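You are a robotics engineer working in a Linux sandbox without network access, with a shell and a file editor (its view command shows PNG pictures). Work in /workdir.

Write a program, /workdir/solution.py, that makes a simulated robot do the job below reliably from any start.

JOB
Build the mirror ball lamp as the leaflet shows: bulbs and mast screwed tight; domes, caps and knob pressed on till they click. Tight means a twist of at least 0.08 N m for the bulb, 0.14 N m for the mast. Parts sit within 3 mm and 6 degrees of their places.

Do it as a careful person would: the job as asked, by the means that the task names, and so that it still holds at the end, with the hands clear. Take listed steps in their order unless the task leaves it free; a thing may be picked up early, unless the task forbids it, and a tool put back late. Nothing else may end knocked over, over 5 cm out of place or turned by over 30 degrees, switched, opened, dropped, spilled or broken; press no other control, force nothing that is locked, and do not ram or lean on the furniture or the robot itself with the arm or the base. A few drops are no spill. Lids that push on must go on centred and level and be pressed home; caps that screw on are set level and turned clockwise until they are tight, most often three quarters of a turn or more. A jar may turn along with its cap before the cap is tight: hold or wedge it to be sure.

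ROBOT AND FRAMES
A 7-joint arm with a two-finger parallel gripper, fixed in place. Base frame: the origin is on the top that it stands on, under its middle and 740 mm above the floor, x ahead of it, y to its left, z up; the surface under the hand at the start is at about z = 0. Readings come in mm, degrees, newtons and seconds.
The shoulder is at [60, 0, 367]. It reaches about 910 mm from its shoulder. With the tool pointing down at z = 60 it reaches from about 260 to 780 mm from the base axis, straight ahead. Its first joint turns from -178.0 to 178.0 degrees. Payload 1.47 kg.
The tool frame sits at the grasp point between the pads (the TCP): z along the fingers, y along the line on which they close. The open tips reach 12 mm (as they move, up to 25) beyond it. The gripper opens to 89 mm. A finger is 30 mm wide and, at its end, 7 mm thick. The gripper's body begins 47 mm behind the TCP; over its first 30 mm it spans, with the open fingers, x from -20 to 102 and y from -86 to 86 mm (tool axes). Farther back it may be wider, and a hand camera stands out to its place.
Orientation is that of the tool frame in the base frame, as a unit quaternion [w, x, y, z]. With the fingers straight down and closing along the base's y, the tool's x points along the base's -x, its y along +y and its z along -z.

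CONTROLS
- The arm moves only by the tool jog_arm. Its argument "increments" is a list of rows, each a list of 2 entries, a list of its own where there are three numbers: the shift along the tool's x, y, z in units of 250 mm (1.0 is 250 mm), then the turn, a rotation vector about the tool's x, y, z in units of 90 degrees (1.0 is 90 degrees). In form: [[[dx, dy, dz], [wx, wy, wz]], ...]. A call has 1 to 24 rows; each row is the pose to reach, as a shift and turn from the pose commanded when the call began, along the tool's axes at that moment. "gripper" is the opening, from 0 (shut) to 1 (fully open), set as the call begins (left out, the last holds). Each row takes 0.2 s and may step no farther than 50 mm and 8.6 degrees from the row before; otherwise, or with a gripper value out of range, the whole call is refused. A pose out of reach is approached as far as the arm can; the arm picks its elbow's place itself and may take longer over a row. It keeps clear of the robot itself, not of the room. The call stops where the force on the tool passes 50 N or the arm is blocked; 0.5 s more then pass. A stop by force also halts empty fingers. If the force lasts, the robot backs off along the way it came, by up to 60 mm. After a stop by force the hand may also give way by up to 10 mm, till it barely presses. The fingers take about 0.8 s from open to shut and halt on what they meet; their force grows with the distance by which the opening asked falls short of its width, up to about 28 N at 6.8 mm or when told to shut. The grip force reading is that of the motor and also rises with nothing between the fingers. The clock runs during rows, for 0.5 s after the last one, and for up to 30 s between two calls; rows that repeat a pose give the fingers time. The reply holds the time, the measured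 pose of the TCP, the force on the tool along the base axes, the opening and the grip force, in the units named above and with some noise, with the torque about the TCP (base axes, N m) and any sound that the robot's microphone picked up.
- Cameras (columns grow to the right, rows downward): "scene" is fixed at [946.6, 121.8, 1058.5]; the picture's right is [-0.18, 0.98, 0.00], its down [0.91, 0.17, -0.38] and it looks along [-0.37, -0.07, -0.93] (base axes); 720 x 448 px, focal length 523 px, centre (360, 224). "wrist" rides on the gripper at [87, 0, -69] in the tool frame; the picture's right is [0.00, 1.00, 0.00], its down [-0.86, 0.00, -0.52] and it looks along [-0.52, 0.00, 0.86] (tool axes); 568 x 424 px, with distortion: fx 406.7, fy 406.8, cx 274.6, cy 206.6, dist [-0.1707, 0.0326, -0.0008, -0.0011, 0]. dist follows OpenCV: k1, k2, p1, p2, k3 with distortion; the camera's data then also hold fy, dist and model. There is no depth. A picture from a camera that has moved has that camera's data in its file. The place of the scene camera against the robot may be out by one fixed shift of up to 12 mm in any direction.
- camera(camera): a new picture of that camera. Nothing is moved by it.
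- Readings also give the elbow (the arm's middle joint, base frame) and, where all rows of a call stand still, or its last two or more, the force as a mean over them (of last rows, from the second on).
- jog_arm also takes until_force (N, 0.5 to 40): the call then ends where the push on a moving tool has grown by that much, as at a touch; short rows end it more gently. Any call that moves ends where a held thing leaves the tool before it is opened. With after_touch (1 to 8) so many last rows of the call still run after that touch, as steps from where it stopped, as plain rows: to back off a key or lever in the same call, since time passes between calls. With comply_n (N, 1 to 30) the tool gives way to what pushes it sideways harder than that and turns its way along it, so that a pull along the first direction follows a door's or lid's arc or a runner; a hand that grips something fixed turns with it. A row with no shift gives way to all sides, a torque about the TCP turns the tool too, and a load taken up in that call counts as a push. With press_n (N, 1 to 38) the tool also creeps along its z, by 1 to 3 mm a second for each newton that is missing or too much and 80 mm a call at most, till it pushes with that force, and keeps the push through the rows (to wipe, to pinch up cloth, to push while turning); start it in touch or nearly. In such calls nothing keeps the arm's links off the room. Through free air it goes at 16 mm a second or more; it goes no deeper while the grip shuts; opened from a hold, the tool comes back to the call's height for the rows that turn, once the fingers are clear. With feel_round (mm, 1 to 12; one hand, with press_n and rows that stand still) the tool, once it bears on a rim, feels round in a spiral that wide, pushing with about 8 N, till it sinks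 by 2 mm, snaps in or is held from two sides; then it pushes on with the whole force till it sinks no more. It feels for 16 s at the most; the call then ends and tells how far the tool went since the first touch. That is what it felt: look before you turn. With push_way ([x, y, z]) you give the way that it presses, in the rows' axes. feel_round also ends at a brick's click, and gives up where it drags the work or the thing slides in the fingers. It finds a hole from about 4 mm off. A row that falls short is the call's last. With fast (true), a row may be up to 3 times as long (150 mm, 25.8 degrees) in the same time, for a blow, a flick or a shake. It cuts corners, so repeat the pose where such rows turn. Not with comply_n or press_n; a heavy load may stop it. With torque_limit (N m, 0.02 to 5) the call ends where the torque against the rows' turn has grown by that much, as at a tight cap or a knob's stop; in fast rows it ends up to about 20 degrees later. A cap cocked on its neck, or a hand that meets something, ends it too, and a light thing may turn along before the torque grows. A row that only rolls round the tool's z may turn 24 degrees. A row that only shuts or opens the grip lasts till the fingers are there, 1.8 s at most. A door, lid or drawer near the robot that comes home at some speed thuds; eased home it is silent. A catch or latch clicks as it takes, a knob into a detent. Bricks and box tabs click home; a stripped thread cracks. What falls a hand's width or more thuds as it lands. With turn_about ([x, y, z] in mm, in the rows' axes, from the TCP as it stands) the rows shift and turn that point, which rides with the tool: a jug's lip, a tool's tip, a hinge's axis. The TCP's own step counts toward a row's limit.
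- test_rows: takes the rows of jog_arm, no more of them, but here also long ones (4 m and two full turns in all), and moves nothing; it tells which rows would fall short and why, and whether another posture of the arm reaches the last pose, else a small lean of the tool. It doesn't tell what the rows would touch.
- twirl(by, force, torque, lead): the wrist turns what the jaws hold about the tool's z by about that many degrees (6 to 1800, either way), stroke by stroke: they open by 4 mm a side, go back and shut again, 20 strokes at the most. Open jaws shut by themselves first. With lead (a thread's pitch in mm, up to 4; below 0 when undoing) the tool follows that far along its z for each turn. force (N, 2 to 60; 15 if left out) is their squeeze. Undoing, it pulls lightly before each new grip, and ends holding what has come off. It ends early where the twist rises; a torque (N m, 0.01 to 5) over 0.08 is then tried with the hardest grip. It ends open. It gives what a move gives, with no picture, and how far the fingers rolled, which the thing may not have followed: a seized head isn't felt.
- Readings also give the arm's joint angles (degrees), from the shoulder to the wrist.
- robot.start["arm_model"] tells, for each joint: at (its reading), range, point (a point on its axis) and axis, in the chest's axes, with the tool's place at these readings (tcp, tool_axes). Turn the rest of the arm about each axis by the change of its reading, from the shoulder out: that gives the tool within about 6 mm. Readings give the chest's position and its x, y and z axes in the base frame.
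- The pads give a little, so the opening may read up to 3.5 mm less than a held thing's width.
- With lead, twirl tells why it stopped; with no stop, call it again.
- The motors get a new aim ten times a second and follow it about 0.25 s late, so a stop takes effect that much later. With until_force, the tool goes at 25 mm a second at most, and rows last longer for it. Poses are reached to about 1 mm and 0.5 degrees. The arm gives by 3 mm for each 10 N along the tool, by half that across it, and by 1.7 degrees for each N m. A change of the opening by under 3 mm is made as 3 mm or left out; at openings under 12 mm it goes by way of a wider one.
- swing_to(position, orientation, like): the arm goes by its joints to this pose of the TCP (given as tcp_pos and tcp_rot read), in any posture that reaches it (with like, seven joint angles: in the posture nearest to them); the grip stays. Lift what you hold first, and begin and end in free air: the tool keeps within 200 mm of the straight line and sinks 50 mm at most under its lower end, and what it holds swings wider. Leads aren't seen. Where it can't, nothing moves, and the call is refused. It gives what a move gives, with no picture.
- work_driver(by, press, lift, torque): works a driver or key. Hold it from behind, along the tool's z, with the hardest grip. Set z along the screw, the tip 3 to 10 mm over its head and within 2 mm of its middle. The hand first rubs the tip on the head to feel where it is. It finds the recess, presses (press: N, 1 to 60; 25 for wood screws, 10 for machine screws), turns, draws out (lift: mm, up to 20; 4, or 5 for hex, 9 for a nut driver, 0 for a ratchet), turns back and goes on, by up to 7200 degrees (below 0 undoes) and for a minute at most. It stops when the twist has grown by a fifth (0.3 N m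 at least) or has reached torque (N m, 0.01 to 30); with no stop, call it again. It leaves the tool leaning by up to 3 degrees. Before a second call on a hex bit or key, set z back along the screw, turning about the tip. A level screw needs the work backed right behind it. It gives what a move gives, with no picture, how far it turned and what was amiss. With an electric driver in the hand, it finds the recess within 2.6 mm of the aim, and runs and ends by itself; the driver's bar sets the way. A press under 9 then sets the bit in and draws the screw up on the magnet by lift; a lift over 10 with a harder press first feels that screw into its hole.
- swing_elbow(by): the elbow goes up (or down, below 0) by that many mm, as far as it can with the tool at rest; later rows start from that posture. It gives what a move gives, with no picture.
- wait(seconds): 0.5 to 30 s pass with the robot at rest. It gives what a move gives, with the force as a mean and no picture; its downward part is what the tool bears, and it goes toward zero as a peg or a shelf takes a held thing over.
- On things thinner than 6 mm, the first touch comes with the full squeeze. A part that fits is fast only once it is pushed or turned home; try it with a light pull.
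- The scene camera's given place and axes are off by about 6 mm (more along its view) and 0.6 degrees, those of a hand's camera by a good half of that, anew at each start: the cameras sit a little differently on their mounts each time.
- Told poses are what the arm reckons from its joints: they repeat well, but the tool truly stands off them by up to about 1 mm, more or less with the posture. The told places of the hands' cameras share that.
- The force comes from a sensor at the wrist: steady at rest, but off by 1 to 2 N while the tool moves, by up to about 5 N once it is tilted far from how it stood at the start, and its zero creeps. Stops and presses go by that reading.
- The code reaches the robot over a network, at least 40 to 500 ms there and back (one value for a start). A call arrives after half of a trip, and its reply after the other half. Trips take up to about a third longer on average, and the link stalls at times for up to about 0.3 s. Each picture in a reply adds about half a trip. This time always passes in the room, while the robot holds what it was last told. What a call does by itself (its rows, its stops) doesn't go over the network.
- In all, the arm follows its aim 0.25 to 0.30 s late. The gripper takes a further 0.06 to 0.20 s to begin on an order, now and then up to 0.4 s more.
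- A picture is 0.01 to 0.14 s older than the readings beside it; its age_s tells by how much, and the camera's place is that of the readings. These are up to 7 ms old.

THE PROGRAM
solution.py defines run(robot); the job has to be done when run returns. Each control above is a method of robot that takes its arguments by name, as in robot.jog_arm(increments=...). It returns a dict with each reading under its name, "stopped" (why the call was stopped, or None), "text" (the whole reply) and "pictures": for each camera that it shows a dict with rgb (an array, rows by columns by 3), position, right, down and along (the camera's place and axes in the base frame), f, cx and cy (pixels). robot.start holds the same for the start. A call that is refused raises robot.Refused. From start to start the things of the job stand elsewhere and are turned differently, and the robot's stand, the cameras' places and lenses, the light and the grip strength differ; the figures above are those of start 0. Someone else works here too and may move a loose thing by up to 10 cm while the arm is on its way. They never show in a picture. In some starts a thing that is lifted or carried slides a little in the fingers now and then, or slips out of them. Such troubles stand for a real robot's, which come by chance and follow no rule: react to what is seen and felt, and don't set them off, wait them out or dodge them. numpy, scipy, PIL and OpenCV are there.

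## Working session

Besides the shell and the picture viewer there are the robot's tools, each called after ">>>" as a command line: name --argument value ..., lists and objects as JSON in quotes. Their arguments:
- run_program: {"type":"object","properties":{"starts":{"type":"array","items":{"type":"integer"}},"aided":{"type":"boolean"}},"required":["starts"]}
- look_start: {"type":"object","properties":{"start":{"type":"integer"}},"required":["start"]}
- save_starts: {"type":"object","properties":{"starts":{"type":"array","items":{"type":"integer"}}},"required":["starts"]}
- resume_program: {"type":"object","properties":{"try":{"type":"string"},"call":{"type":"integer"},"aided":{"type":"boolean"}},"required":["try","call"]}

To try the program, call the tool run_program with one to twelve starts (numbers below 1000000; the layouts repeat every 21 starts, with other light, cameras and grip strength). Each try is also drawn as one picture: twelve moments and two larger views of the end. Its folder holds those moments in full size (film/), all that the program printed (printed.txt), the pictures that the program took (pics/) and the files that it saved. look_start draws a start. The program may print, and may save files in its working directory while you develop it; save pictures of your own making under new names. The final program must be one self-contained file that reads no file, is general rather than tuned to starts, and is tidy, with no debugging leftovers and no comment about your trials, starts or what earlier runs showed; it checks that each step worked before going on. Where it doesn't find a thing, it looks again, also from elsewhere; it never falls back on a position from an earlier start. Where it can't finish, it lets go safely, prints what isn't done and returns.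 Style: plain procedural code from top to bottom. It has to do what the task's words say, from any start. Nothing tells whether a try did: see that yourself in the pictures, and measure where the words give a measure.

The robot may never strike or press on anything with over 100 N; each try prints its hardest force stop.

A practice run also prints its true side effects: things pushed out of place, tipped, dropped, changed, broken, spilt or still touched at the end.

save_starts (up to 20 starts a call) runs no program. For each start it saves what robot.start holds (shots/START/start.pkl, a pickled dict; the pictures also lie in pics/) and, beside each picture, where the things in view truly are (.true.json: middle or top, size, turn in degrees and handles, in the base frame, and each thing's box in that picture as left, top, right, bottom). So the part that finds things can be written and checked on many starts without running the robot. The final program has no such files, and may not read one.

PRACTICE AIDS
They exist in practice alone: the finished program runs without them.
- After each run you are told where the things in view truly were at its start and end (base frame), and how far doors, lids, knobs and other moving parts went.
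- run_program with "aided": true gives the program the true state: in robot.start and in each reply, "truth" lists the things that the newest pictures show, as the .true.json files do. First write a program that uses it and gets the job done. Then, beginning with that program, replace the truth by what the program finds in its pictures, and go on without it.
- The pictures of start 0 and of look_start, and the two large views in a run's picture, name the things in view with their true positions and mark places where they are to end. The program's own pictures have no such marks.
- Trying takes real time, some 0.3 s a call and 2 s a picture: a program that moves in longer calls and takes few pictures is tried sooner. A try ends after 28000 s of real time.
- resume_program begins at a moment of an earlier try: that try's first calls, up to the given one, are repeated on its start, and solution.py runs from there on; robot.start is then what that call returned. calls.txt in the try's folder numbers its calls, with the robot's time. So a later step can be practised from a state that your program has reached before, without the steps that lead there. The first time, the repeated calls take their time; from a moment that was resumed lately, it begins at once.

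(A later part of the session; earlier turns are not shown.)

>>> run_program --starts '[211,214,218,220,221,223,224,225,226,227,228,230]'

```text
start 211: the program ran to its end; ended at 1681 s after 920 calls; force stops 0; side effects: none; picture: runs/049_start211/film.png
truly, at the start (base frame, mm): lamp base middle [495.0, 141.0, 33.0], turned 45.0 degrees; reflector middle [456.0, -49.0, 8.0], turned -56.0 degrees; reflector middle [423.0, -231.0, 8.0], turned -168.0 degrees; reflector middle [279.0, -179.0, 8.0], turned 39.0 degrees; reflector middle [399.0, -120.0, 8.0], turned 15.0 degrees; fuse middle [700.0, 99.0, 21.0], turned 45.0 degrees; collar middle [664.0, 250.0, 7.0], turned -150.0 degrees; mirror ball middle [688.0, 491.0, 45.0], turned -78.0 degrees; bulb middle [592.0, -70.0, 13.0], turned -24.0 degrees; red dome middle [320.0, 94.0, 38.0], turned 48.0 degrees; bulb middle [687.0, 170.0, 13.0], turned -4.0 degrees; yellow dome middle [801.0, 225.0, 25.0], turned 9.0 degrees; bulb middle [496.0, -175.0, 13.0], turned -27.0 degrees; green dome middle [301.0, -93.0, 38.0], turned 25.0 degrees; bulb middle [593.0, 259.0, 13.0], turned 27.0 degrees; blue dome middle [381.0, 14.0, 25.0], turned -106.0 degrees
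truly, at the end (base frame, mm): lamp base middle [494.0, 141.0, 33.0], turned 45.0 degrees; mirror ball middle [494.0, 140.0, 150.0], turned 134.0 degrees; red dome middle [483.0, 53.0, 78.0], turned 18.0 degrees; yellow dome middle [582.0, 151.0, 78.0], turned -49.0 degrees; green dome middle [505.0, 229.0, 78.0], turned 100.0 degrees; blue dome middle [405.0, 131.0, 78.0], turned 74.0 degrees; fuse cap middle [446.0, 189.0, 62.0], turned 90.0 degrees; speed knob middle [542.0, 93.0, 53.0], turned -180.0 degrees; tip cap middle [494.0, 141.0, 205.0], turned -61.0 degrees; leaflet middle [336.0, 418.0, 133.0], turned 37.0 degrees; bulb rack middle [617.0, 16.0, 9.0], turned 45.0 degrees
The lamp is built.

start 214: the program ran to its end; ended at 1872 s after 981 calls; force stops 0; side effects: none; picture: runs/049_start214/film.png
truly, at the start (base frame, mm): lamp base middle [456.0, 80.0, 33.0], turned 150.0 degrees; reflector middle [409.0, -203.0, 8.0], turned 40.0 degrees; reflector middle [337.0, -268.0, 8.0], turned 39.0 degrees; reflector middle [392.0, -300.0, 8.0], turned -29.0 degrees; reflector middle [236.0, -355.0, 8.0], turned -155.0 degrees; fuse middle [665.0, -7.0, 21.0], turned 45.0 degrees; collar middle [752.0, 60.0, 7.0], turned 141.0 degrees; mirror ball middle [620.0, 191.0, 45.0], turned -130.0 degrees; bulb middle [265.0, -133.0, 13.0], turned 41.0 degrees; red dome middle [260.0, 22.0, 25.0], turned -146.0 degrees; bulb middle [723.0, -27.0, 13.0], turned -52.0 degrees; yellow dome middle [739.0, 304.0, 25.0], turned -104.0 degrees; bulb middle [669.0, 113.0, 13.0], turned 35.0 degrees; green dome middle [210.0, -64.0, 38.0], turned 43.0 degrees; bulb middle [590.0, -189.0, 11.0], turned -45.0 degrees; blue dome middle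 [356.0, -71.0, 38.0], turned 21.0 degrees
truly, at the end (base frame, mm): lamp base middle [456.0, 79.0, 33.0], turned 150.0 degrees; mirror ball middle [457.0, 79.0, 150.0], turned -159.0 degrees; red dome middle [544.0, 92.0, 78.0], turned 96.0 degrees; yellow dome middle [423.0, 162.0, 78.0], turned 31.0 degrees; green dome middle [368.0, 66.0, 78.0], turned 164.0 degrees; blue dome middle [490.0, -3.0, 78.0], turned 22.0 degrees; fuse cap middle [423.0, 20.0, 62.0], turned 124.0 degrees; speed knob middle [490.0, 138.0, 53.0], turned -148.0 degrees; mast middle [456.0, 79.0, 128.0], turned 47.0 degrees; tip cap middle [456.0, 79.0, 205.0], turned 147.0 degrees; leaflet middle [268.0, 282.0, 133.0], turned 47.0 degrees
The lamp is built.

start 218: the program ran to its end; ended at 1707 s after 982 calls; force stops 0; side effects: none; picture: runs/049_start218/film.png
truly, at the start (base frame, mm): lamp base middle [495.0, 141.0, 33.0], turned 45.0 degrees; reflector middle [447.0, -124.0, 8.0], turned -137.0 degrees; reflector middle [324.0, -95.0, 8.0], turned -48.0 degrees; reflector middle [376.0, -161.0, 8.0], turned -179.0 degrees; reflector middle [299.0, 100.0, 8.0], turned -71.0 degrees; fuse middle [707.0, 114.0, 21.0], turned 42.0 degrees; collar middle [716.0, 368.0, 7.0], turned 24.0 degrees; mirror ball middle [813.0, 333.0, 45.0], turned 69.0 degrees; bulb middle [714.0, 36.0, 13.0], turned -89.0 degrees; red dome middle [350.0, 231.0, 25.0], turned 43.0 degrees; bulb middle [336.0, -230.0, 13.0], turned 113.0 degrees; yellow dome middle [627.0, 459.0, 25.0], turned -180.0 degrees; bulb middle [621.0, -41.0, 13.0], turned 156.0 degrees; green dome middle [245.0, -50.0, 38.0], turned 29.0 degrees; bulb middle [671.0, 304.0, 13.0],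 turned 32.0 degrees; blue dome middle [390.0, -46.0, 25.0], turned -63.0 degrees
truly, at the end (base frame, mm): lamp base middle [494.0, 142.0, 33.0], turned 45.0 degrees; mirror ball middle [494.0, 142.0, 150.0], turned 130.0 degrees; red dome middle [484.0, 53.0, 78.0], turned -59.0 degrees; yellow dome middle [583.0, 153.0, 78.0], turned -103.0 degrees; green dome middle [505.0, 230.0, 78.0], turned 30.0 degrees; blue dome middle [406.0, 131.0, 78.0], turned 77.0 degrees; fuse cap middle [446.0, 190.0, 62.0], turned 82.0 degrees; speed knob middle [542.0, 94.0, 53.0], turned -15.0 degrees; mast middle [494.0, 142.0, 128.0], turned -50.0 degrees; tip cap middle [494.0, 142.0, 205.0], turned 94.0 degrees; bulb rack middle [620.0, 35.0, 9.0], turned 41.0 degrees; leaflet middle [325.0, 419.0, 133.0], turned 44.0 degrees
blue dome: the blue dome is not where it was
ball: the fingers did not close on the ball
The lamp is built.

start 220: the program ran to its end; ended at 2030 s after 968 calls; force stops 0; side effects: none; picture: runs/049_start220/film.png
truly, at the start (base frame, mm): lamp base middle [318.0, -389.0, 33.0], turned -45.0 degrees; reflector middle [40.0, -400.0, 8.0], turned 82.0 degrees; reflector middle [110.0, -211.0, 8.0], turned 3.0 degrees; reflector middle [62.0, -281.0, 8.0], turned 120.0 degrees; reflector middle [-2.0, -327.0, 8.0], turned -101.0 degrees; collar middle [186.0, -598.0, 7.0], turned 44.0 degrees; mirror ball middle [519.0, -438.0, 45.0], turned 151.0 degrees; bulb middle [286.0, -548.0, 13.0], turned 44.0 degrees; red dome middle [283.0, -196.0, 25.0], turned 113.0 degrees; bulb middle [73.0, -470.0, 13.0], turned -150.0 degrees; yellow dome middle [489.0, -556.0, 25.0], turned -141.0 degrees; bulb middle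 [146.0, -342.0, 13.0], turned -148.0 degrees; green dome middle [-83.0, -262.0, 25.0], turned 93.0 degrees; bulb middle [383.0, -579.0, 13.0], turned 79.0 degrees; blue dome middle [181.0, -126.0, 25.0], turned 93.0 degrees; fuse cap middle [451.0, -731.0, 14.0], turned 30.0 degrees
truly, at the end (base frame, mm): lamp base middle [318.0, -388.0, 33.0], turned -45.0 degrees; mirror ball middle [318.0, -389.0, 150.0], turned 106.0 degrees; red dome middle [230.0, -377.0, 78.0], turned -150.0 degrees; yellow dome middle [329.0, -477.0, 78.0], turned -152.0 degrees; green dome middle [406.0, -399.0, 78.0], turned -133.0 degrees; blue dome middle [307.0, -300.0, 78.0], turned -47.0 degrees; fuse cap middle [366.0, -340.0, 62.0], turned -75.0 degrees; speed knob middle [270.0, -436.0, 53.0], turned 133.0 degrees; mast middle [318.0, -388.0, 128.0], turned -168.0 degrees; tip cap middle [318.0, -388.0, 205.0], turned 6.0 degrees; leaflet middle [525.0, -192.0, 133.0], turned -48.0 degrees; bulb rack middle [193.0, -511.0, 9.0], turned -45.0 degrees
The lamp is built.

start 221: the program ran to its end; ended at 1719 s after 957 calls; force stops 0; side effects: none; picture: runs/049_start221/film.png
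truly, at the start (base frame, mm): lamp base middle [530.0, -35.0, 33.0], turned 135.0 degrees; reflector middle [839.0, -123.0, 8.0], turned 83.0 degrees; reflector middle [781.0, -59.0, 8.0], turned 139.0 degrees; reflector middle [806.0, -315.0, 8.0], turned -179.0 degrees; reflector middle [868.0, -58.0, 8.0], turned 44.0 degrees; fuse middle [573.0, 170.0, 21.0], turned 135.0 degrees; collar middle [542.0, 218.0, 7.0], turned 38.0 degrees; mirror ball middle [435.0, 240.0, 45.0], turned -115.0 degrees; bulb middle [474.0, -173.0, 13.0], turned 8.0 degrees; red dome middle [587.0, -215.0, 25.0], turned -146.0 degrees; bulb middle [693.0, -97.0, 13.0], turned -8.0 degrees; yellow dome middle [258.0, 30.0, 25.0], turned 145.0 degrees; bulb middle [480.0, 142.0, 13.0], turned -44.0 degrees; green dome middle [635.0, -316.0, 38.0], turned 136.0 degrees; bulb middle [648.0, 204.0, 13.0], turned 3.0 degrees; blue dome middle [731.0, -171.0, 25.0], turned 130.0 degrees
truly, at the end (base frame, mm): lamp base middle [528.0, -37.0, 33.0], turned 135.0 degrees; mirror ball middle [527.0, -37.0, 150.0], turned -175.0 degrees; red dome middle [616.0, -47.0, 78.0], turned 76.0 degrees; yellow dome middle [517.0, 52.0, 78.0], turned 76.0 degrees; green dome middle [440.0, -26.0, 78.0], turned -147.0 degrees; blue dome middle [539.0, -125.0, 78.0], turned 46.0 degrees; fuse cap middle [480.0, -85.0, 62.0], turned 73.0 degrees; speed knob middle [576.0, 12.0, 53.0], turned -30.0 degrees; tip cap middle [528.0, -37.0, 205.0], turned 19.0 degrees; leaflet middle [350.0, -303.0, 133.0], turned 128.0 degrees; bulb rack middle [656.0, 87.0, 9.0], turned 135.0 degrees
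mast: the mast slipped out of the fingers
blue dome: the blue dome is not where it was
The lamp is built.

start 223: the program ran to its end; ended at 2125 s after 1151 calls; force stops 0; side effects: none; picture: runs/049_start223/film.png
truly, at the start (base frame, mm): lamp base middle [424.0, 141.0, 33.0], turned 45.0 degrees; reflector middle [286.0, -245.0, 8.0], turned -50.0 degrees; reflector middle [326.0, 12.0, 8.0], turned -83.0 degrees; reflector middle [577.0, -41.0, 8.0], turned -51.0 degrees; reflector middle [391.0, -93.0, 8.0], turned -157.0 degrees; fuse middle [629.0, 99.0, 21.0], turned 45.0 degrees; collar middle [744.0, 289.0, 7.0], turned 100.0 degrees; mirror ball middle [730.0, 176.0, 45.0], turned -56.0 degrees; bulb middle [479.0, 26.0, 13.0], turned 158.0 degrees; bulb middle [571.0, 114.0, 13.0], turned 111.0 degrees; yellow dome middle [613.0, 298.0, 25.0], turned 160.0 degrees; bulb middle [529.0, 69.0, 13.0], turned 112.0 degrees; green dome middle [435.0, -169.0, 25.0], turned -154.0 degrees; bulb middle [566.0, 228.0, 13.0], turned 15.0 degrees; blue dome middle [197.0, -227.0, 25.0], turned 25.0 degrees; fuse cap middle [668.0, 423.0, 14.0], turned 153.0 degrees
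truly, at the end (base frame, mm): lamp base middle [424.0, 142.0, 33.0], turned 45.0 degrees; mirror ball middle [424.0, 142.0, 150.0], turned -71.0 degrees; red dome middle [413.0, 53.0, 78.0], turned -33.0 degrees; yellow dome middle [512.0, 152.0, 78.0], turned -53.0 degrees; green dome middle [435.0, 230.0, 78.0], turned 91.0 degrees; blue dome middle [335.0, 131.0, 78.0], turned 104.0 degrees; fuse cap middle [376.0, 190.0, 62.0], turned 62.0 degrees; speed knob middle [472.0, 93.0, 53.0], turned -72.0 degrees; mast middle [424.0, 142.0, 128.0], turned -47.0 degrees; tip cap middle [424.0, 142.0, 205.0], turned -91.0 degrees; leaflet middle [252.0, 334.0, 133.0], turned 60.0 degrees; bulb rack middle [546.0, 16.0, 9.0], turned 45.0 degrees
bulb: the fingers met something on their way to the part
mast: the collar slipped out of the fingers
mast: the mast did not become tight
mast: the mast did not become tight
yellow dome: the yellow dome slipped out of the fingers
red dome: a move was stopped: stopped in row 5: the force on the tool changed by as much as was asked; the commanded pose now lies on the row's line, as far along as the tool got
The lamp is built.

start 224: the program crashed; ended at 1 s after 1 calls; force stops 0; side effects: none; picture: runs/049_start224/film.png
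truly, at the start (base frame, mm): lamp base middle [468.0, 204.0, 33.0], turned 135.0 degrees; reflector middle [410.0, 33.0, 8.0], turned -149.0 degrees; reflector middle [350.0, -21.0, 8.0], turned 26.0 degrees; reflector middle [387.0, -182.0, 8.0], turned -93.0 degrees; reflector middle [324.0, -110.0, 8.0], turned -49.0 degrees; fuse middle [671.0, 138.0, 21.0], turned 46.0 degrees; collar middle [809.0, 291.0, 7.0], turned -27.0 degrees; mirror ball middle [798.0, 413.0, 45.0], turned -55.0 degrees; bulb middle [208.0, -131.0, 13.0], turned 46.0 degrees; red dome middle [423.0, -70.0, 25.0], turned -152.0 degrees; bulb middle [247.0, -216.0, 13.0], turned -118.0 degrees; yellow dome middle [688.0, 234.0, 25.0], turned -57.0 degrees; bulb middle [480.0, -141.0, 13.0], turned -36.0 degrees; green dome middle [234.0, -43.0, 38.0], turned 11.0 degrees; bulb middle [723.0, 99.0, 13.0], turned 152.0 degrees; blue dome middle [305.0, 132.0, 25.0], turned -143.0 degrees
truly, at the end (base frame, mm): lamp base middle [468.0, 204.0, 33.0], turned 135.0 degrees; reflector middle [410.0, 33.0, 8.0], turned -149.0 degrees; reflector middle [350.0, -21.0, 8.0], turned 26.0 degrees; reflector middle [387.0, -182.0, 8.0], turned -93.0 degrees; reflector middle [324.0, -110.0, 8.0], turned -49.0 degrees; fuse middle [671.0, 138.0, 21.0], turned 46.0 degrees; collar middle [809.0, 291.0, 7.0], turned -27.0 degrees; mirror ball middle [798.0, 413.0, 45.0], turned -55.0 degrees; bulb middle [208.0, -131.0, 13.0], turned 46.0 degrees; red dome middle [423.0, -70.0, 25.0], turned -152.0 degrees; bulb middle [247.0, -216.0, 13.0], turned -118.0 degrees; yellow dome middle [688.0, 234.0, 25.0], turned -57.0 degrees; bulb middle [480.0, -141.0, 13.0], turned -36.0 degrees; green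 dome middle [234.0, -43.0, 38.0], turned 11.0 degrees; bulb middle [723.0, 99.0, 13.0], turned 152.0 degrees; blue dome middle [305.0, 132.0, 25.0], turned -143.0 degrees
Traceback (most recent call last):
  File "solution.py", line 2535, in run
    explore(robot) if 'CKPT' not in globals() else None  # DBG:        explore(robot)
    ~~~~~~~^^^^^^^
  File "solution.py", line 1503, in explore
    views = list(survey(robot, table_cells([scene])))
                               ~~~~~~~~~~~^^^^^^^^^
  File "solution.py", line 1353, in table_cells
    largest = labels == 1 + np.bincount(labels.ravel())[1:].argmax()
                            ~~~~~~~~~~~~~~~~~~~~~~~~~~~~~~~~~~~~~~^^
ValueError: attempt to get argmax of an empty sequence

start 225: the program ran to its end; ended at 1836 s after 884 calls; force stops 0; side effects: none; picture: runs/049_start225/film.png
truly, at the start (base frame, mm): lamp base middle [424.0, 141.0, 33.0], turned 45.0 degrees; reflector middle [303.0, 33.0, 8.0], turned -105.0 degrees; reflector middle [341.0, -209.0, 8.0], turned -171.0 degrees; reflector middle [378.0, -45.0, 8.0], turned -35.0 degrees; reflector middle [386.0, -153.0, 8.0], turned -58.0 degrees; fuse middle [669.0, 189.0, 21.0], turned 47.0 degrees; collar middle [514.0, 465.0, 7.0], turned 45.0 degrees; mirror ball middle [638.0, 524.0, 45.0], turned -137.0 degrees; bulb middle [272.0, 149.0, 13.0], turned -31.0 degrees; red dome middle [192.0, 48.0, 38.0], turned 58.0 degrees; bulb middle [332.0, 252.0, 13.0], turned 93.0 degrees; yellow dome middle [528.0, 313.0, 25.0], turned -149.0 degrees; bulb middle [610.0, 1.0, 13.0], turned 16.0 degrees; green dome middle [239.0, -44.0, 25.0], turned -12.0 degrees; bulb middle [744.0, 148.0, 13.0], turned -45.0 degrees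; fuse cap middle [741.0, 347.0, 14.0], turned -3.0 degrees
truly, at the end (base frame, mm): lamp base middle [425.0, 141.0, 33.0], turned 45.0 degrees; mirror ball middle [425.0, 141.0, 150.0], turned -62.0 degrees; red dome middle [414.0, 53.0, 78.0], turned 43.0 degrees; yellow dome middle [513.0, 151.0, 78.0], turned -90.0 degrees; green dome middle [435.0, 229.0, 78.0], turned 105.0 degrees; blue dome middle [336.0, 131.0, 78.0], turned 91.0 degrees; fuse cap middle [377.0, 189.0, 62.0], turned -108.0 degrees; speed knob middle [473.0, 93.0, 53.0], turned 174.0 degrees; tip cap middle [425.0, 141.0, 205.0], turned 163.0 degrees; leaflet middle [249.0, 348.0, 133.0], turned 53.0 degrees; bulb rack middle [589.0, 103.0, 9.0], turned 47.0 degrees
bulb: the bulb lies otherwise than it seemed
bulb: the bulb lies otherwise than it seemed
The lamp is built.

start 226: the program ran to its end; ended at 1901 s after 923 calls; force stops 0; side effects: none; picture: runs/049_start226/film.png
truly, at the start (base frame, mm): lamp base middle [451.0, 225.0, 33.0], turned -49.0 degrees; reflector middle [401.0, -6.0, 8.0], turned 134.0 degrees; reflector middle [274.0, -150.0, 8.0], turned 61.0 degrees; reflector middle [328.0, 16.0, 8.0], turned 28.0 degrees; reflector middle [385.0, -120.0, 8.0], turned 74.0 degrees; fuse middle [673.0, 203.0, 21.0], turned 42.0 degrees; collar middle [477.0, 441.0, 7.0], turned 133.0 degrees; mirror ball middle [772.0, 321.0, 45.0], turned -22.0 degrees; bulb middle [541.0, 32.0, 13.0], turned -42.0 degrees; red dome middle [238.0, 155.0, 25.0], turned 32.0 degrees; bulb middle [326.0, -87.0, 13.0], turned -110.0 degrees; yellow dome middle [532.0, 586.0, 25.0], turned -64.0 degrees; bulb middle [458.0, -51.0, 13.0], turned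 -59.0 degrees; green dome middle [232.0, -5.0, 38.0], turned 41.0 degrees; bulb middle [641.0, 357.0, 13.0], turned -176.0 degrees; blue dome middle [273.0, 75.0, 38.0], turned 66.0 degrees
truly, at the end (base frame, mm): lamp base middle [450.0, 225.0, 33.0], turned -50.0 degrees; reflector middle [454.0, 136.0, 56.0], turned 138.0 degrees; reflector middle [364.0, 242.0, 56.0], turned 85.0 degrees; collar middle [477.0, 441.0, 7.0], turned 133.0 degrees; mirror ball middle [620.0, 300.0, 45.0], turned -22.0 degrees; bulb middle [363.0, 242.0, 77.0], turned 171.0 degrees; red dome middle [238.0, 155.0, 25.0], turned 32.0 degrees; bulb middle [454.0, 136.0, 77.0], turned 103.0 degrees; yellow dome middle [445.0, 569.0, 25.0], turned -135.0 degrees; green dome middle [538.0, 207.0, 78.0], turned 7.0 degrees; blue dome middle [447.0, 313.0, 78.0], turned 62.0 degrees; fuse cap middle [502.0, 269.0, 62.0], turned 53.0 degrees; speed knob middle [399.0, 180.0, 53.0], turned 33.0 degrees; mast middle [450.0, 225.0, 128.0], turned 59.0 degrees; tip cap middle [360.0, -19.0, 9.0], turned 71.0 degrees; bulb rack middle [585.0, 124.0, 9.0], turned 42.0 degrees
reflector: the fingers did not close on the reflector
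mast: the yellow dome slipped out of the fingers
yellow dome: there is no way to take the yellow dome
yellow dome: there is no way to take the yellow dome
yellow dome: there is no way to take the yellow dome
yellow dome: there is no way to take the yellow dome
yellow dome: there is no way to take the yellow dome
yellow dome: there is no way to take the yellow dome
yellow dome: there is no way to take the yellow dome
yellow dome: there is no way to take the yellow dome
yellow dome: there is no way to take the yellow dome
yellow dome: there is no way to take the yellow dome
yellow dome: there is no way to take the yellow dome
yellow dome: there is no way to take the yellow dome
yellow dome: there is no way to take the yellow dome
yellow dome: there is no way to take the yellow dome
yellow dome: there is no way to take the yellow dome
yellow dome: there is no way to take the yellow dome
yellow dome: there is no way to take the yellow dome
yellow dome: there is no way to take the yellow dome
yellow dome: there is no way to take the yellow dome
yellow dome: there is no way to take the yellow dome
Not done: yellow dome, red dome, collar, ball, top cap

start 227: the program ran to its end; ended at 2070 s after 869 calls; force stops 0; side effects: none; picture: runs/049_start227/film.png
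truly, at the start (base frame, mm): lamp base middle [389.0, 106.0, 33.0], turned 45.0 degrees; reflector middle [231.0, -45.0, 8.0], turned 63.0 degrees; reflector middle [225.0, -233.0, 8.0], turned -173.0 degrees; reflector middle [310.0, -311.0, 8.0], turned -151.0 degrees; reflector middle [299.0, -183.0, 8.0], turned 65.0 degrees; fuse middle [586.0, 73.0, 21.0], turned 45.0 degrees; collar middle [584.0, 373.0, 7.0], turned -1.0 degrees; mirror ball middle [763.0, 281.0, 45.0], turned 112.0 degrees; bulb middle [314.0, -73.0, 13.0], turned 20.0 degrees; red dome middle [275.0, 209.0, 25.0], turned 167.0 degrees; bulb middle [395.0, -191.0, 13.0], turned 52.0 degrees; yellow dome middle [434.0, 307.0, 25.0], turned 165.0 degrees; bulb middle [483.0, -143.0, 13.0], turned -133.0 degrees; green dome middle [146.0, -157.0, 25.0], turned 176.0 degrees; bulb middle [511.0, 241.0, 13.0], turned -20.0 degrees; blue dome middle [212.0, 40.0, 25.0], turned -137.0 degrees
truly, at the end (base frame, mm): lamp base middle [389.0, 106.0, 33.0], turned 45.0 degrees; mirror ball middle [389.0, 106.0, 150.0], turned -143.0 degrees; red dome middle [378.0, 18.0, 78.0], turned -61.0 degrees; yellow dome middle [477.0, 117.0, 78.0], turned -44.0 degrees; green dome middle [399.0, 195.0, 78.0], turned 102.0 degrees; blue dome middle [300.0, 95.0, 78.0], turned 64.0 degrees; fuse cap middle [341.0, 154.0, 62.0], turned -53.0 degrees; speed knob middle [437.0, 58.0, 53.0], turned 165.0 degrees; tip cap middle [389.0, 106.0, 205.0], turned -108.0 degrees; bulb rack middle [504.0, -11.0, 9.0], turned 45.0 degrees
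bulb: the fingers did not close on the bulb
The lamp is built.

start 228: the program ran to its end; ended at 2244 s after 1236 calls; force stops 0; side effects: none; picture: runs/049_start228/film.png
truly, at the start (base frame, mm): lamp base middle [495.0, 212.0, 33.0], turned 45.0 degrees; reflector middle [368.0, -207.0, 8.0], turned -158.0 degrees; reflector middle [318.0, -57.0, 8.0], turned 112.0 degrees; reflector middle [338.0, 78.0, 8.0], turned 39.0 degrees; reflector middle [359.0, -121.0, 8.0], turned 42.0 degrees; fuse middle [700.0, 170.0, 21.0], turned 45.0 degrees; collar middle [679.0, 313.0, 7.0], turned 104.0 degrees; mirror ball middle [682.0, 433.0, 45.0], turned -26.0 degrees; bulb middle [380.0, 308.0, 13.0], turned -124.0 degrees; red dome middle [277.0, 133.0, 38.0], turned 17.0 degrees; bulb middle [764.0, 290.0, 13.0], turned -49.0 degrees; yellow dome middle [619.0, 524.0, 25.0], turned -97.0 degrees; bulb middle [634.0, 41.0, 13.0], turned 124.0 degrees; green dome middle [464.0, -71.0, 25.0], turned 146.0 degrees; bulb middle [459.0, 33.0, 13.0], turned 130.0 degrees; blue dome middle [389.0, 13.0, 38.0], turned 32.0 degrees
truly, at the end (base frame, mm): lamp base middle [493.0, 212.0, 33.0], turned 44.0 degrees; mirror ball middle [493.0, 211.0, 150.0], turned 125.0 degrees; red dome middle [480.0, 123.0, 78.0], turned 17.0 degrees; yellow dome middle [581.0, 220.0, 78.0], turned -5.0 degrees; green dome middle [505.0, 300.0, 78.0], turned -167.0 degrees; blue dome middle [404.0, 203.0, 78.0], turned 92.0 degrees; fuse cap middle [445.0, 261.0, 62.0], turned 41.0 degrees; speed knob middle [540.0, 163.0, 53.0], turned -141.0 degrees; mast middle [493.0, 212.0, 128.0], turned 172.0 degrees; tip cap middle [493.0, 212.0, 205.0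], turned -6.0 degrees; leaflet middle [258.0, 404.0, 133.0], turned 48.0 degrees; bulb rack middle [617.0, 87.0, 9.0], turned 45.0 degrees
bulb: the bulb is not where it was
bulb: the bulb does not go on
bulb: the bulb does not go on
The lamp is built.

start 230: the program ran to its end; ended at 1033 s after 479 calls; force stops 0; side effects: none; picture: runs/049_start230/film.png
truly, at the start (base frame, mm): lamp base middle [500.0, -150.0, 33.0], turned 0.0 degrees; reflector middle [551.0, -397.0, 8.0], turned -153.0 degrees; reflector middle [96.0, -174.0, 8.0], turned 178.0 degrees; reflector middle [491.0, -8.0, 8.0], turned 144.0 degrees; reflector middle [206.0, -196.0, 8.0], turned 176.0 degrees; fuse middle [615.0, -325.0, 21.0], turned 0.0 degrees; collar middle [719.0, -342.0, 7.0], turned -38.0 degrees; mirror ball middle [708.0, -148.0, 45.0], turned 95.0 degrees; bulb middle [353.0, -372.0, 13.0], turned -80.0 degrees; red dome middle [322.0, -29.0, 38.0], turned 5.0 degrees; bulb middle [424.0, -396.0, 13.0], turned -50.0 degrees; yellow dome middle [870.0, -146.0, 25.0], turned 86.0 degrees; bulb middle [711.0, -244.0, 13.0], turned 39.0 degrees; green dome middle [255.0, -304.0, 25.0], turned -24.0 degrees; bulb middle [561.0, -1.0, 13.0], turned -103.0 degrees; blue dome middle [296.0, -131.0, 25.0], turned 66.0 degrees
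truly, at the end (base frame, mm): lamp base middle [500.0, -150.0, 33.0], turned 0.0 degrees; reflector middle [431.0, -205.0, 56.0], turned 178.0 degrees; reflector middle [430.0, -96.0, 56.0], turned -122.0 degrees; reflector middle [570.0, -205.0, 56.0], turned 99.0 degrees; reflector middle [570.0, -96.0, 56.0], turned 176.0 degrees; collar middle [719.0, -342.0, 7.0], turned -38.0 degrees; mirror ball middle [708.0, -148.0, 45.0], turned 95.0 degrees; bulb middle [570.0, -205.0, 77.0], turned 70.0 degrees; red dome middle [322.0, -29.0, 38.0], turned 5.0 degrees; bulb middle [430.0, -95.0, 77.0], turned 142.0 degrees; yellow dome middle [872.0, -145.0, 25.0], turned -3.0 degrees; bulb middle [430.0, -205.0, 77.0], turned 61.0 degrees; green dome middle [255.0, -304.0, 25.0], turned -24.0 degrees; bulb middle [570.0, -95.0, 77.0], turned 81.0 degrees; blue dome middle [296.0, -131.0, 25.0], turned 66.0 degrees; fuse cap middle [500.0, -82.0, 62.0], turned 137.0 degrees
mast: there is no way to set the yellow dome down
mast: there is no way to set the yellow dome down
mast: there is no way to set the yellow dome down
mast: there is no way to set the yellow dome down
mast: there is no way to set the yellow dome down
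mast: there is no way to set the yellow dome down
mast: there is no way to set the yellow dome down
mast: there is no way to set the yellow dome down
mast: there is no way to set the yellow dome down
mast: there is no way to set the yellow dome down
mast: there is no way to set the yellow dome down
mast: there is no way to set the yellow dome down
mast: there is no way to set the yellow dome down
mast: there is no way to set the yellow dome down
mast: there is no way to set the yellow dome down
mast: there is no way to set the yellow dome down
mast: there is no way to set the yellow dome down
mast: there is no way to set the yellow dome down
mast: there is no way to set the yellow dome down
mast: there is no way to set the yellow dome down
there is no way to set the yellow dome down
Not done: mast, blue dome, green dome, yellow dome, red dome, collar, ball, top cap
```

```bash
cd /workdir; export PYTHONPATH=.:$PYTHONPATH; cp bak/final_047.py solution.py
python3 - <<'EOF'
import cv2,numpy as np,glob
a=cv2.imread(sorted(glob.glob('runs/049_start224/pics/*scene.png'))[0]); b=cv2.imread(sorted(glob.glob('runs/049_start224/pics/*wrist.png'))[0]); c=cv2.imread('runs/049_start226/film.png')[600:1000]
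top=np.hstack([cv2.resize(a,(680,424)),b,np.zeros((424,32,3),np.uint8)])
cv2.imwrite('tmp/o.png',np.vstack([top,c]))
EOF
grep -n "def colour_cast" -A62 src/d_pictures.py; grep -n "def explore" -A32 src/g_looking.py
```

```text
24:def colour_cast(pictures):
25-    """How far a camera's colours are off, judged by the table, which is the commonest warm colour."""
26-    tints = np.vstack([log_tints(picture)[::2, ::2].reshape(-1, 3) for picture in pictures])
27-    warm = tints[(tints[:, 0] > 3.8) & (tints[:, 0] < 5.35) & (tints[:, 1] - tints[:, 2] > 0.22), 1:]
28-    counts, reds, blues = np.histogram2d(*warm.T, bins=60, range=[[-0.3, 0.9], [-0.9, 0.3]])
29-    i, j = np.unravel_index(cv2.GaussianBlur(counts, (0, 0), 1.5).argmax(), counts.shape)
30-    return np.median(warm[np.hypot(warm[:, 0] - reds[i], warm[:, 1] - blues[j]) < 0.1], axis=0) - TABLE_TINT
31-
32-
33-def make_view(picture, camera, balls):
34-    """A picture made ready for matching. Pixels that the given balls (the robot) cover are marked as hidden."""
35-    lens = [[picture["f"], 0, picture["cx"]], [0, picture.get("fy", picture["f"]), picture["cy"]], [0, 0, 1.0]]
36-    view = dict(pose=told_camera(picture), lens=np.array(lens), dist=picture.get("dist", np.zeros(5)),
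37-                hidden=np.zeros(picture["rgb"].shape[:2], bool))
38-    if camera == "wrist":
39-        view["tool"] = view["pose"] @ inverse(state["told_mount"])
40-        view["pose"] = view["tool"] @ state["camera_mount"]
41-    light, red, blue = np.moveaxis(log_tints(picture) - np.r_[0, state["cast"][camera]].astype(np.float32), 2, 0)
42-    hue, saturation = np.degrees(np.arctan2(blue, red)), np.hypot(red, blue)
43-    warmth = (red * TABLE_TINT[0] + blue * TABLE_TINT[1]) / (TABLE_TINT @ TABLE_TINT)
44-    colours = {name: ramp(np.abs((hue - middle + 180) % 360 - 180), spread * 1.2, spread * 0.7)
45-               * ramp(saturation, least * 0.7, least * 1.2) * ramp(light, 2.2, 2.8)
46-               for name, (middle, spread, least) in HUES.items()}
47-    colours["grey"] = ramp(warmth, 0.75, 0.4) * ramp(saturation, 0.45, 0.3) * ramp(light, 2.9, 3.5)
48-    colours["table"] = ramp(np.hypot(red - TABLE_TINT[0], blue - TABLE_TINT[1]), 0.16, 0.1) * ramp(light, 3.0, 3.4)
49-    colours["paper"] = ramp(warmth, 1.0, 0.75) * ramp(saturation, 0.4, 0.3) * ramp(light, 4.1, 4.6)
50-    tan = np.maximum(colours.pop("tan"), colours.pop("pale") * ramp(light, 5.1, 5.3))
51-    tan = tan * ramp(saturation, 0.7, 0.55) + 1e-4
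52-    around = cv2.blur(light * tan, (121, 121)) / cv2.blur(tan, (121, 121))
53-    colours["wood"] = tan * ramp(light - around, 0.04, 0.18)
54-    colours["hole"] = ramp(cv2.morphologyEx(light, cv2.MORPH_BLACKHAT, np.ones((27, 27))), 0.08, 0.3)
55-    brighter = ramp(cv2.morphologyEx(light, cv2.MORPH_TOPHAT, np.ones((27, 27))), 0.15, 0.35)
56-    neutral = ramp(warmth, 1.0, 0.75) * ramp(saturation, 0.45, 0.3)
57-    colours["white"] = np.maximum(brighter * neutral, 0.6 * colours["grey"])
58-    view["colours"] = {name: colour.astype(np.float16) for name, colour in colours.items()}
59-
60-    logs = np.log(cv2.GaussianBlur(picture["rgb"].astype(np.float32), (0, 0), 0.7) + 40)
61-    view["shades"] = logs @ np.array([[0.33, 0.34, 0.33], [1.6, -1.6, 0], [0.8, 0.8, -1.6]], np.float32).T
62-    dx, dy = (cv2.Sobel(view["shades"], cv2.CV_32F, *order, scale=1 / 8) for order in ((1, 0), (0, 1)))
63-    xx, xy, yy = (cv2.GaussianBlur((a * b).sum(axis=2), (0, 0), 0.9) for a, b in ((dx, dx), (dx, dy), (dy, dy)))
64-    view["noise"] = np.sqrt(np.median((xx + yy)[light > 3.8])) if (light > 3.8).any() else 0.01
65-    view["grain"] = np.dstack([xx - yy, 2 * xy]) / (xx + yy + 0.02 ** 2 + (2 * view["noise"]) ** 2)[..., None]
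66-    view["hidden"] = cover(view, balls)
67-    return view
68-
69-
70-def project(view, points):
71-    """Pixels of these points. Those behind the camera or far off to its side land outside the picture."""
72-    local = (np.asarray(points, float) - view["pose"][:3, 3]) @ view["pose"][:3, :3]
73-    depth = np.maximum(local[..., 2], 1e-3)
74-    x, y = local[..., 0] / depth, local[..., 1] / depth
75-    k1, k2, p1, p2, k3 = view["dist"]
76-    square = np.minimum(x * x + y * y, 2.0)
77-    radial = 1 + square * (k1 + square * (k2 + square * k3))
78-    bent = np.stack([x * radial + 2 * p1 * x * y + p2 * (square + 2 * x * x),
79-                     y * radial + 2 * p2 * x * y + p1 * (square + 2 * y * y)], axis=-1)
80-    return np.clip(bent * view["lens"].diagonal()[:2] + view["lens"][:2, 2], -5000, 5000)
81-
82-
83-def pixel_size(view, point):
84-    return np.linalg.norm(point - view["pose"][:3, 3], axis=-1) / view["lens"][0, 0]
85-
86-
217:def explore(robot):
218-    """Finds the lamp, the rack, the leaflet and the parts, and calibrates the hand's camera on the way."""
219-    jog(robot, shifted(state["tool"], UP * max(0, 380 - state["tool"][2, 3])))
220-    scene = make_view(robot.start["pictures"]["scene"], "scene", np.zeros((0, 4)))
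221-    views = list(survey(robot, table_cells([scene])))
222-    picture = robot.camera(camera="scene")["pictures"]["scene"]
223-    robot_balls = np.vstack([place_balls(state["tool"][None], loaded_hand())[0], arm_balls(state["joints"][None])[0]])
224-    scene = make_view(picture, "scene", robot_balls)
225-    state["table"] = table_cells(views + [scene])
226-    lamp = find_big(robot, views, "lamp")
227-    set_lamp(calibrate(views, lamp))
228-    state["leaflet"]["pose"] = find_big(robot, views, "leaflet", [scene])
229-    close = []
230-    for leans in ((0,), (0, 25), (25,), (25,)):
231-        close.append(look_at(robot, apply(state["lamp"]["pose"], UP * PLATE_TOP), 280, leans, close))
232-    views += close
233-    set_lamp(calibrate(views, state["lamp"]["pose"]))
234-    frame, support = locate_big(views, "leaflet")
235-    if support > CONVINCING["leaflet"]:
236-        state["leaflet"]["pose"] = frame
237-    state["rack"]["pose"] = find_big(robot, views, "rack")
238-    place_fuse()
239-    take_stock(views, False)
240-
241-
242-def searches(robot, thing):
243-    """Looks for a part round where it was, then on the lamp, then all over the table. Yields the finds of each stage.
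244-
245-    After repeated misses it allows that the part leans on something, or has pushed others from their places.
246-    """
247-    kind, views, stubborn = thing["kind"], [], thing["doubts"] > 1
248-    rises = resting_rises(kind, True) + leaning_rises(kind) * stubborn
249-    if thing["near"] is not None:
```

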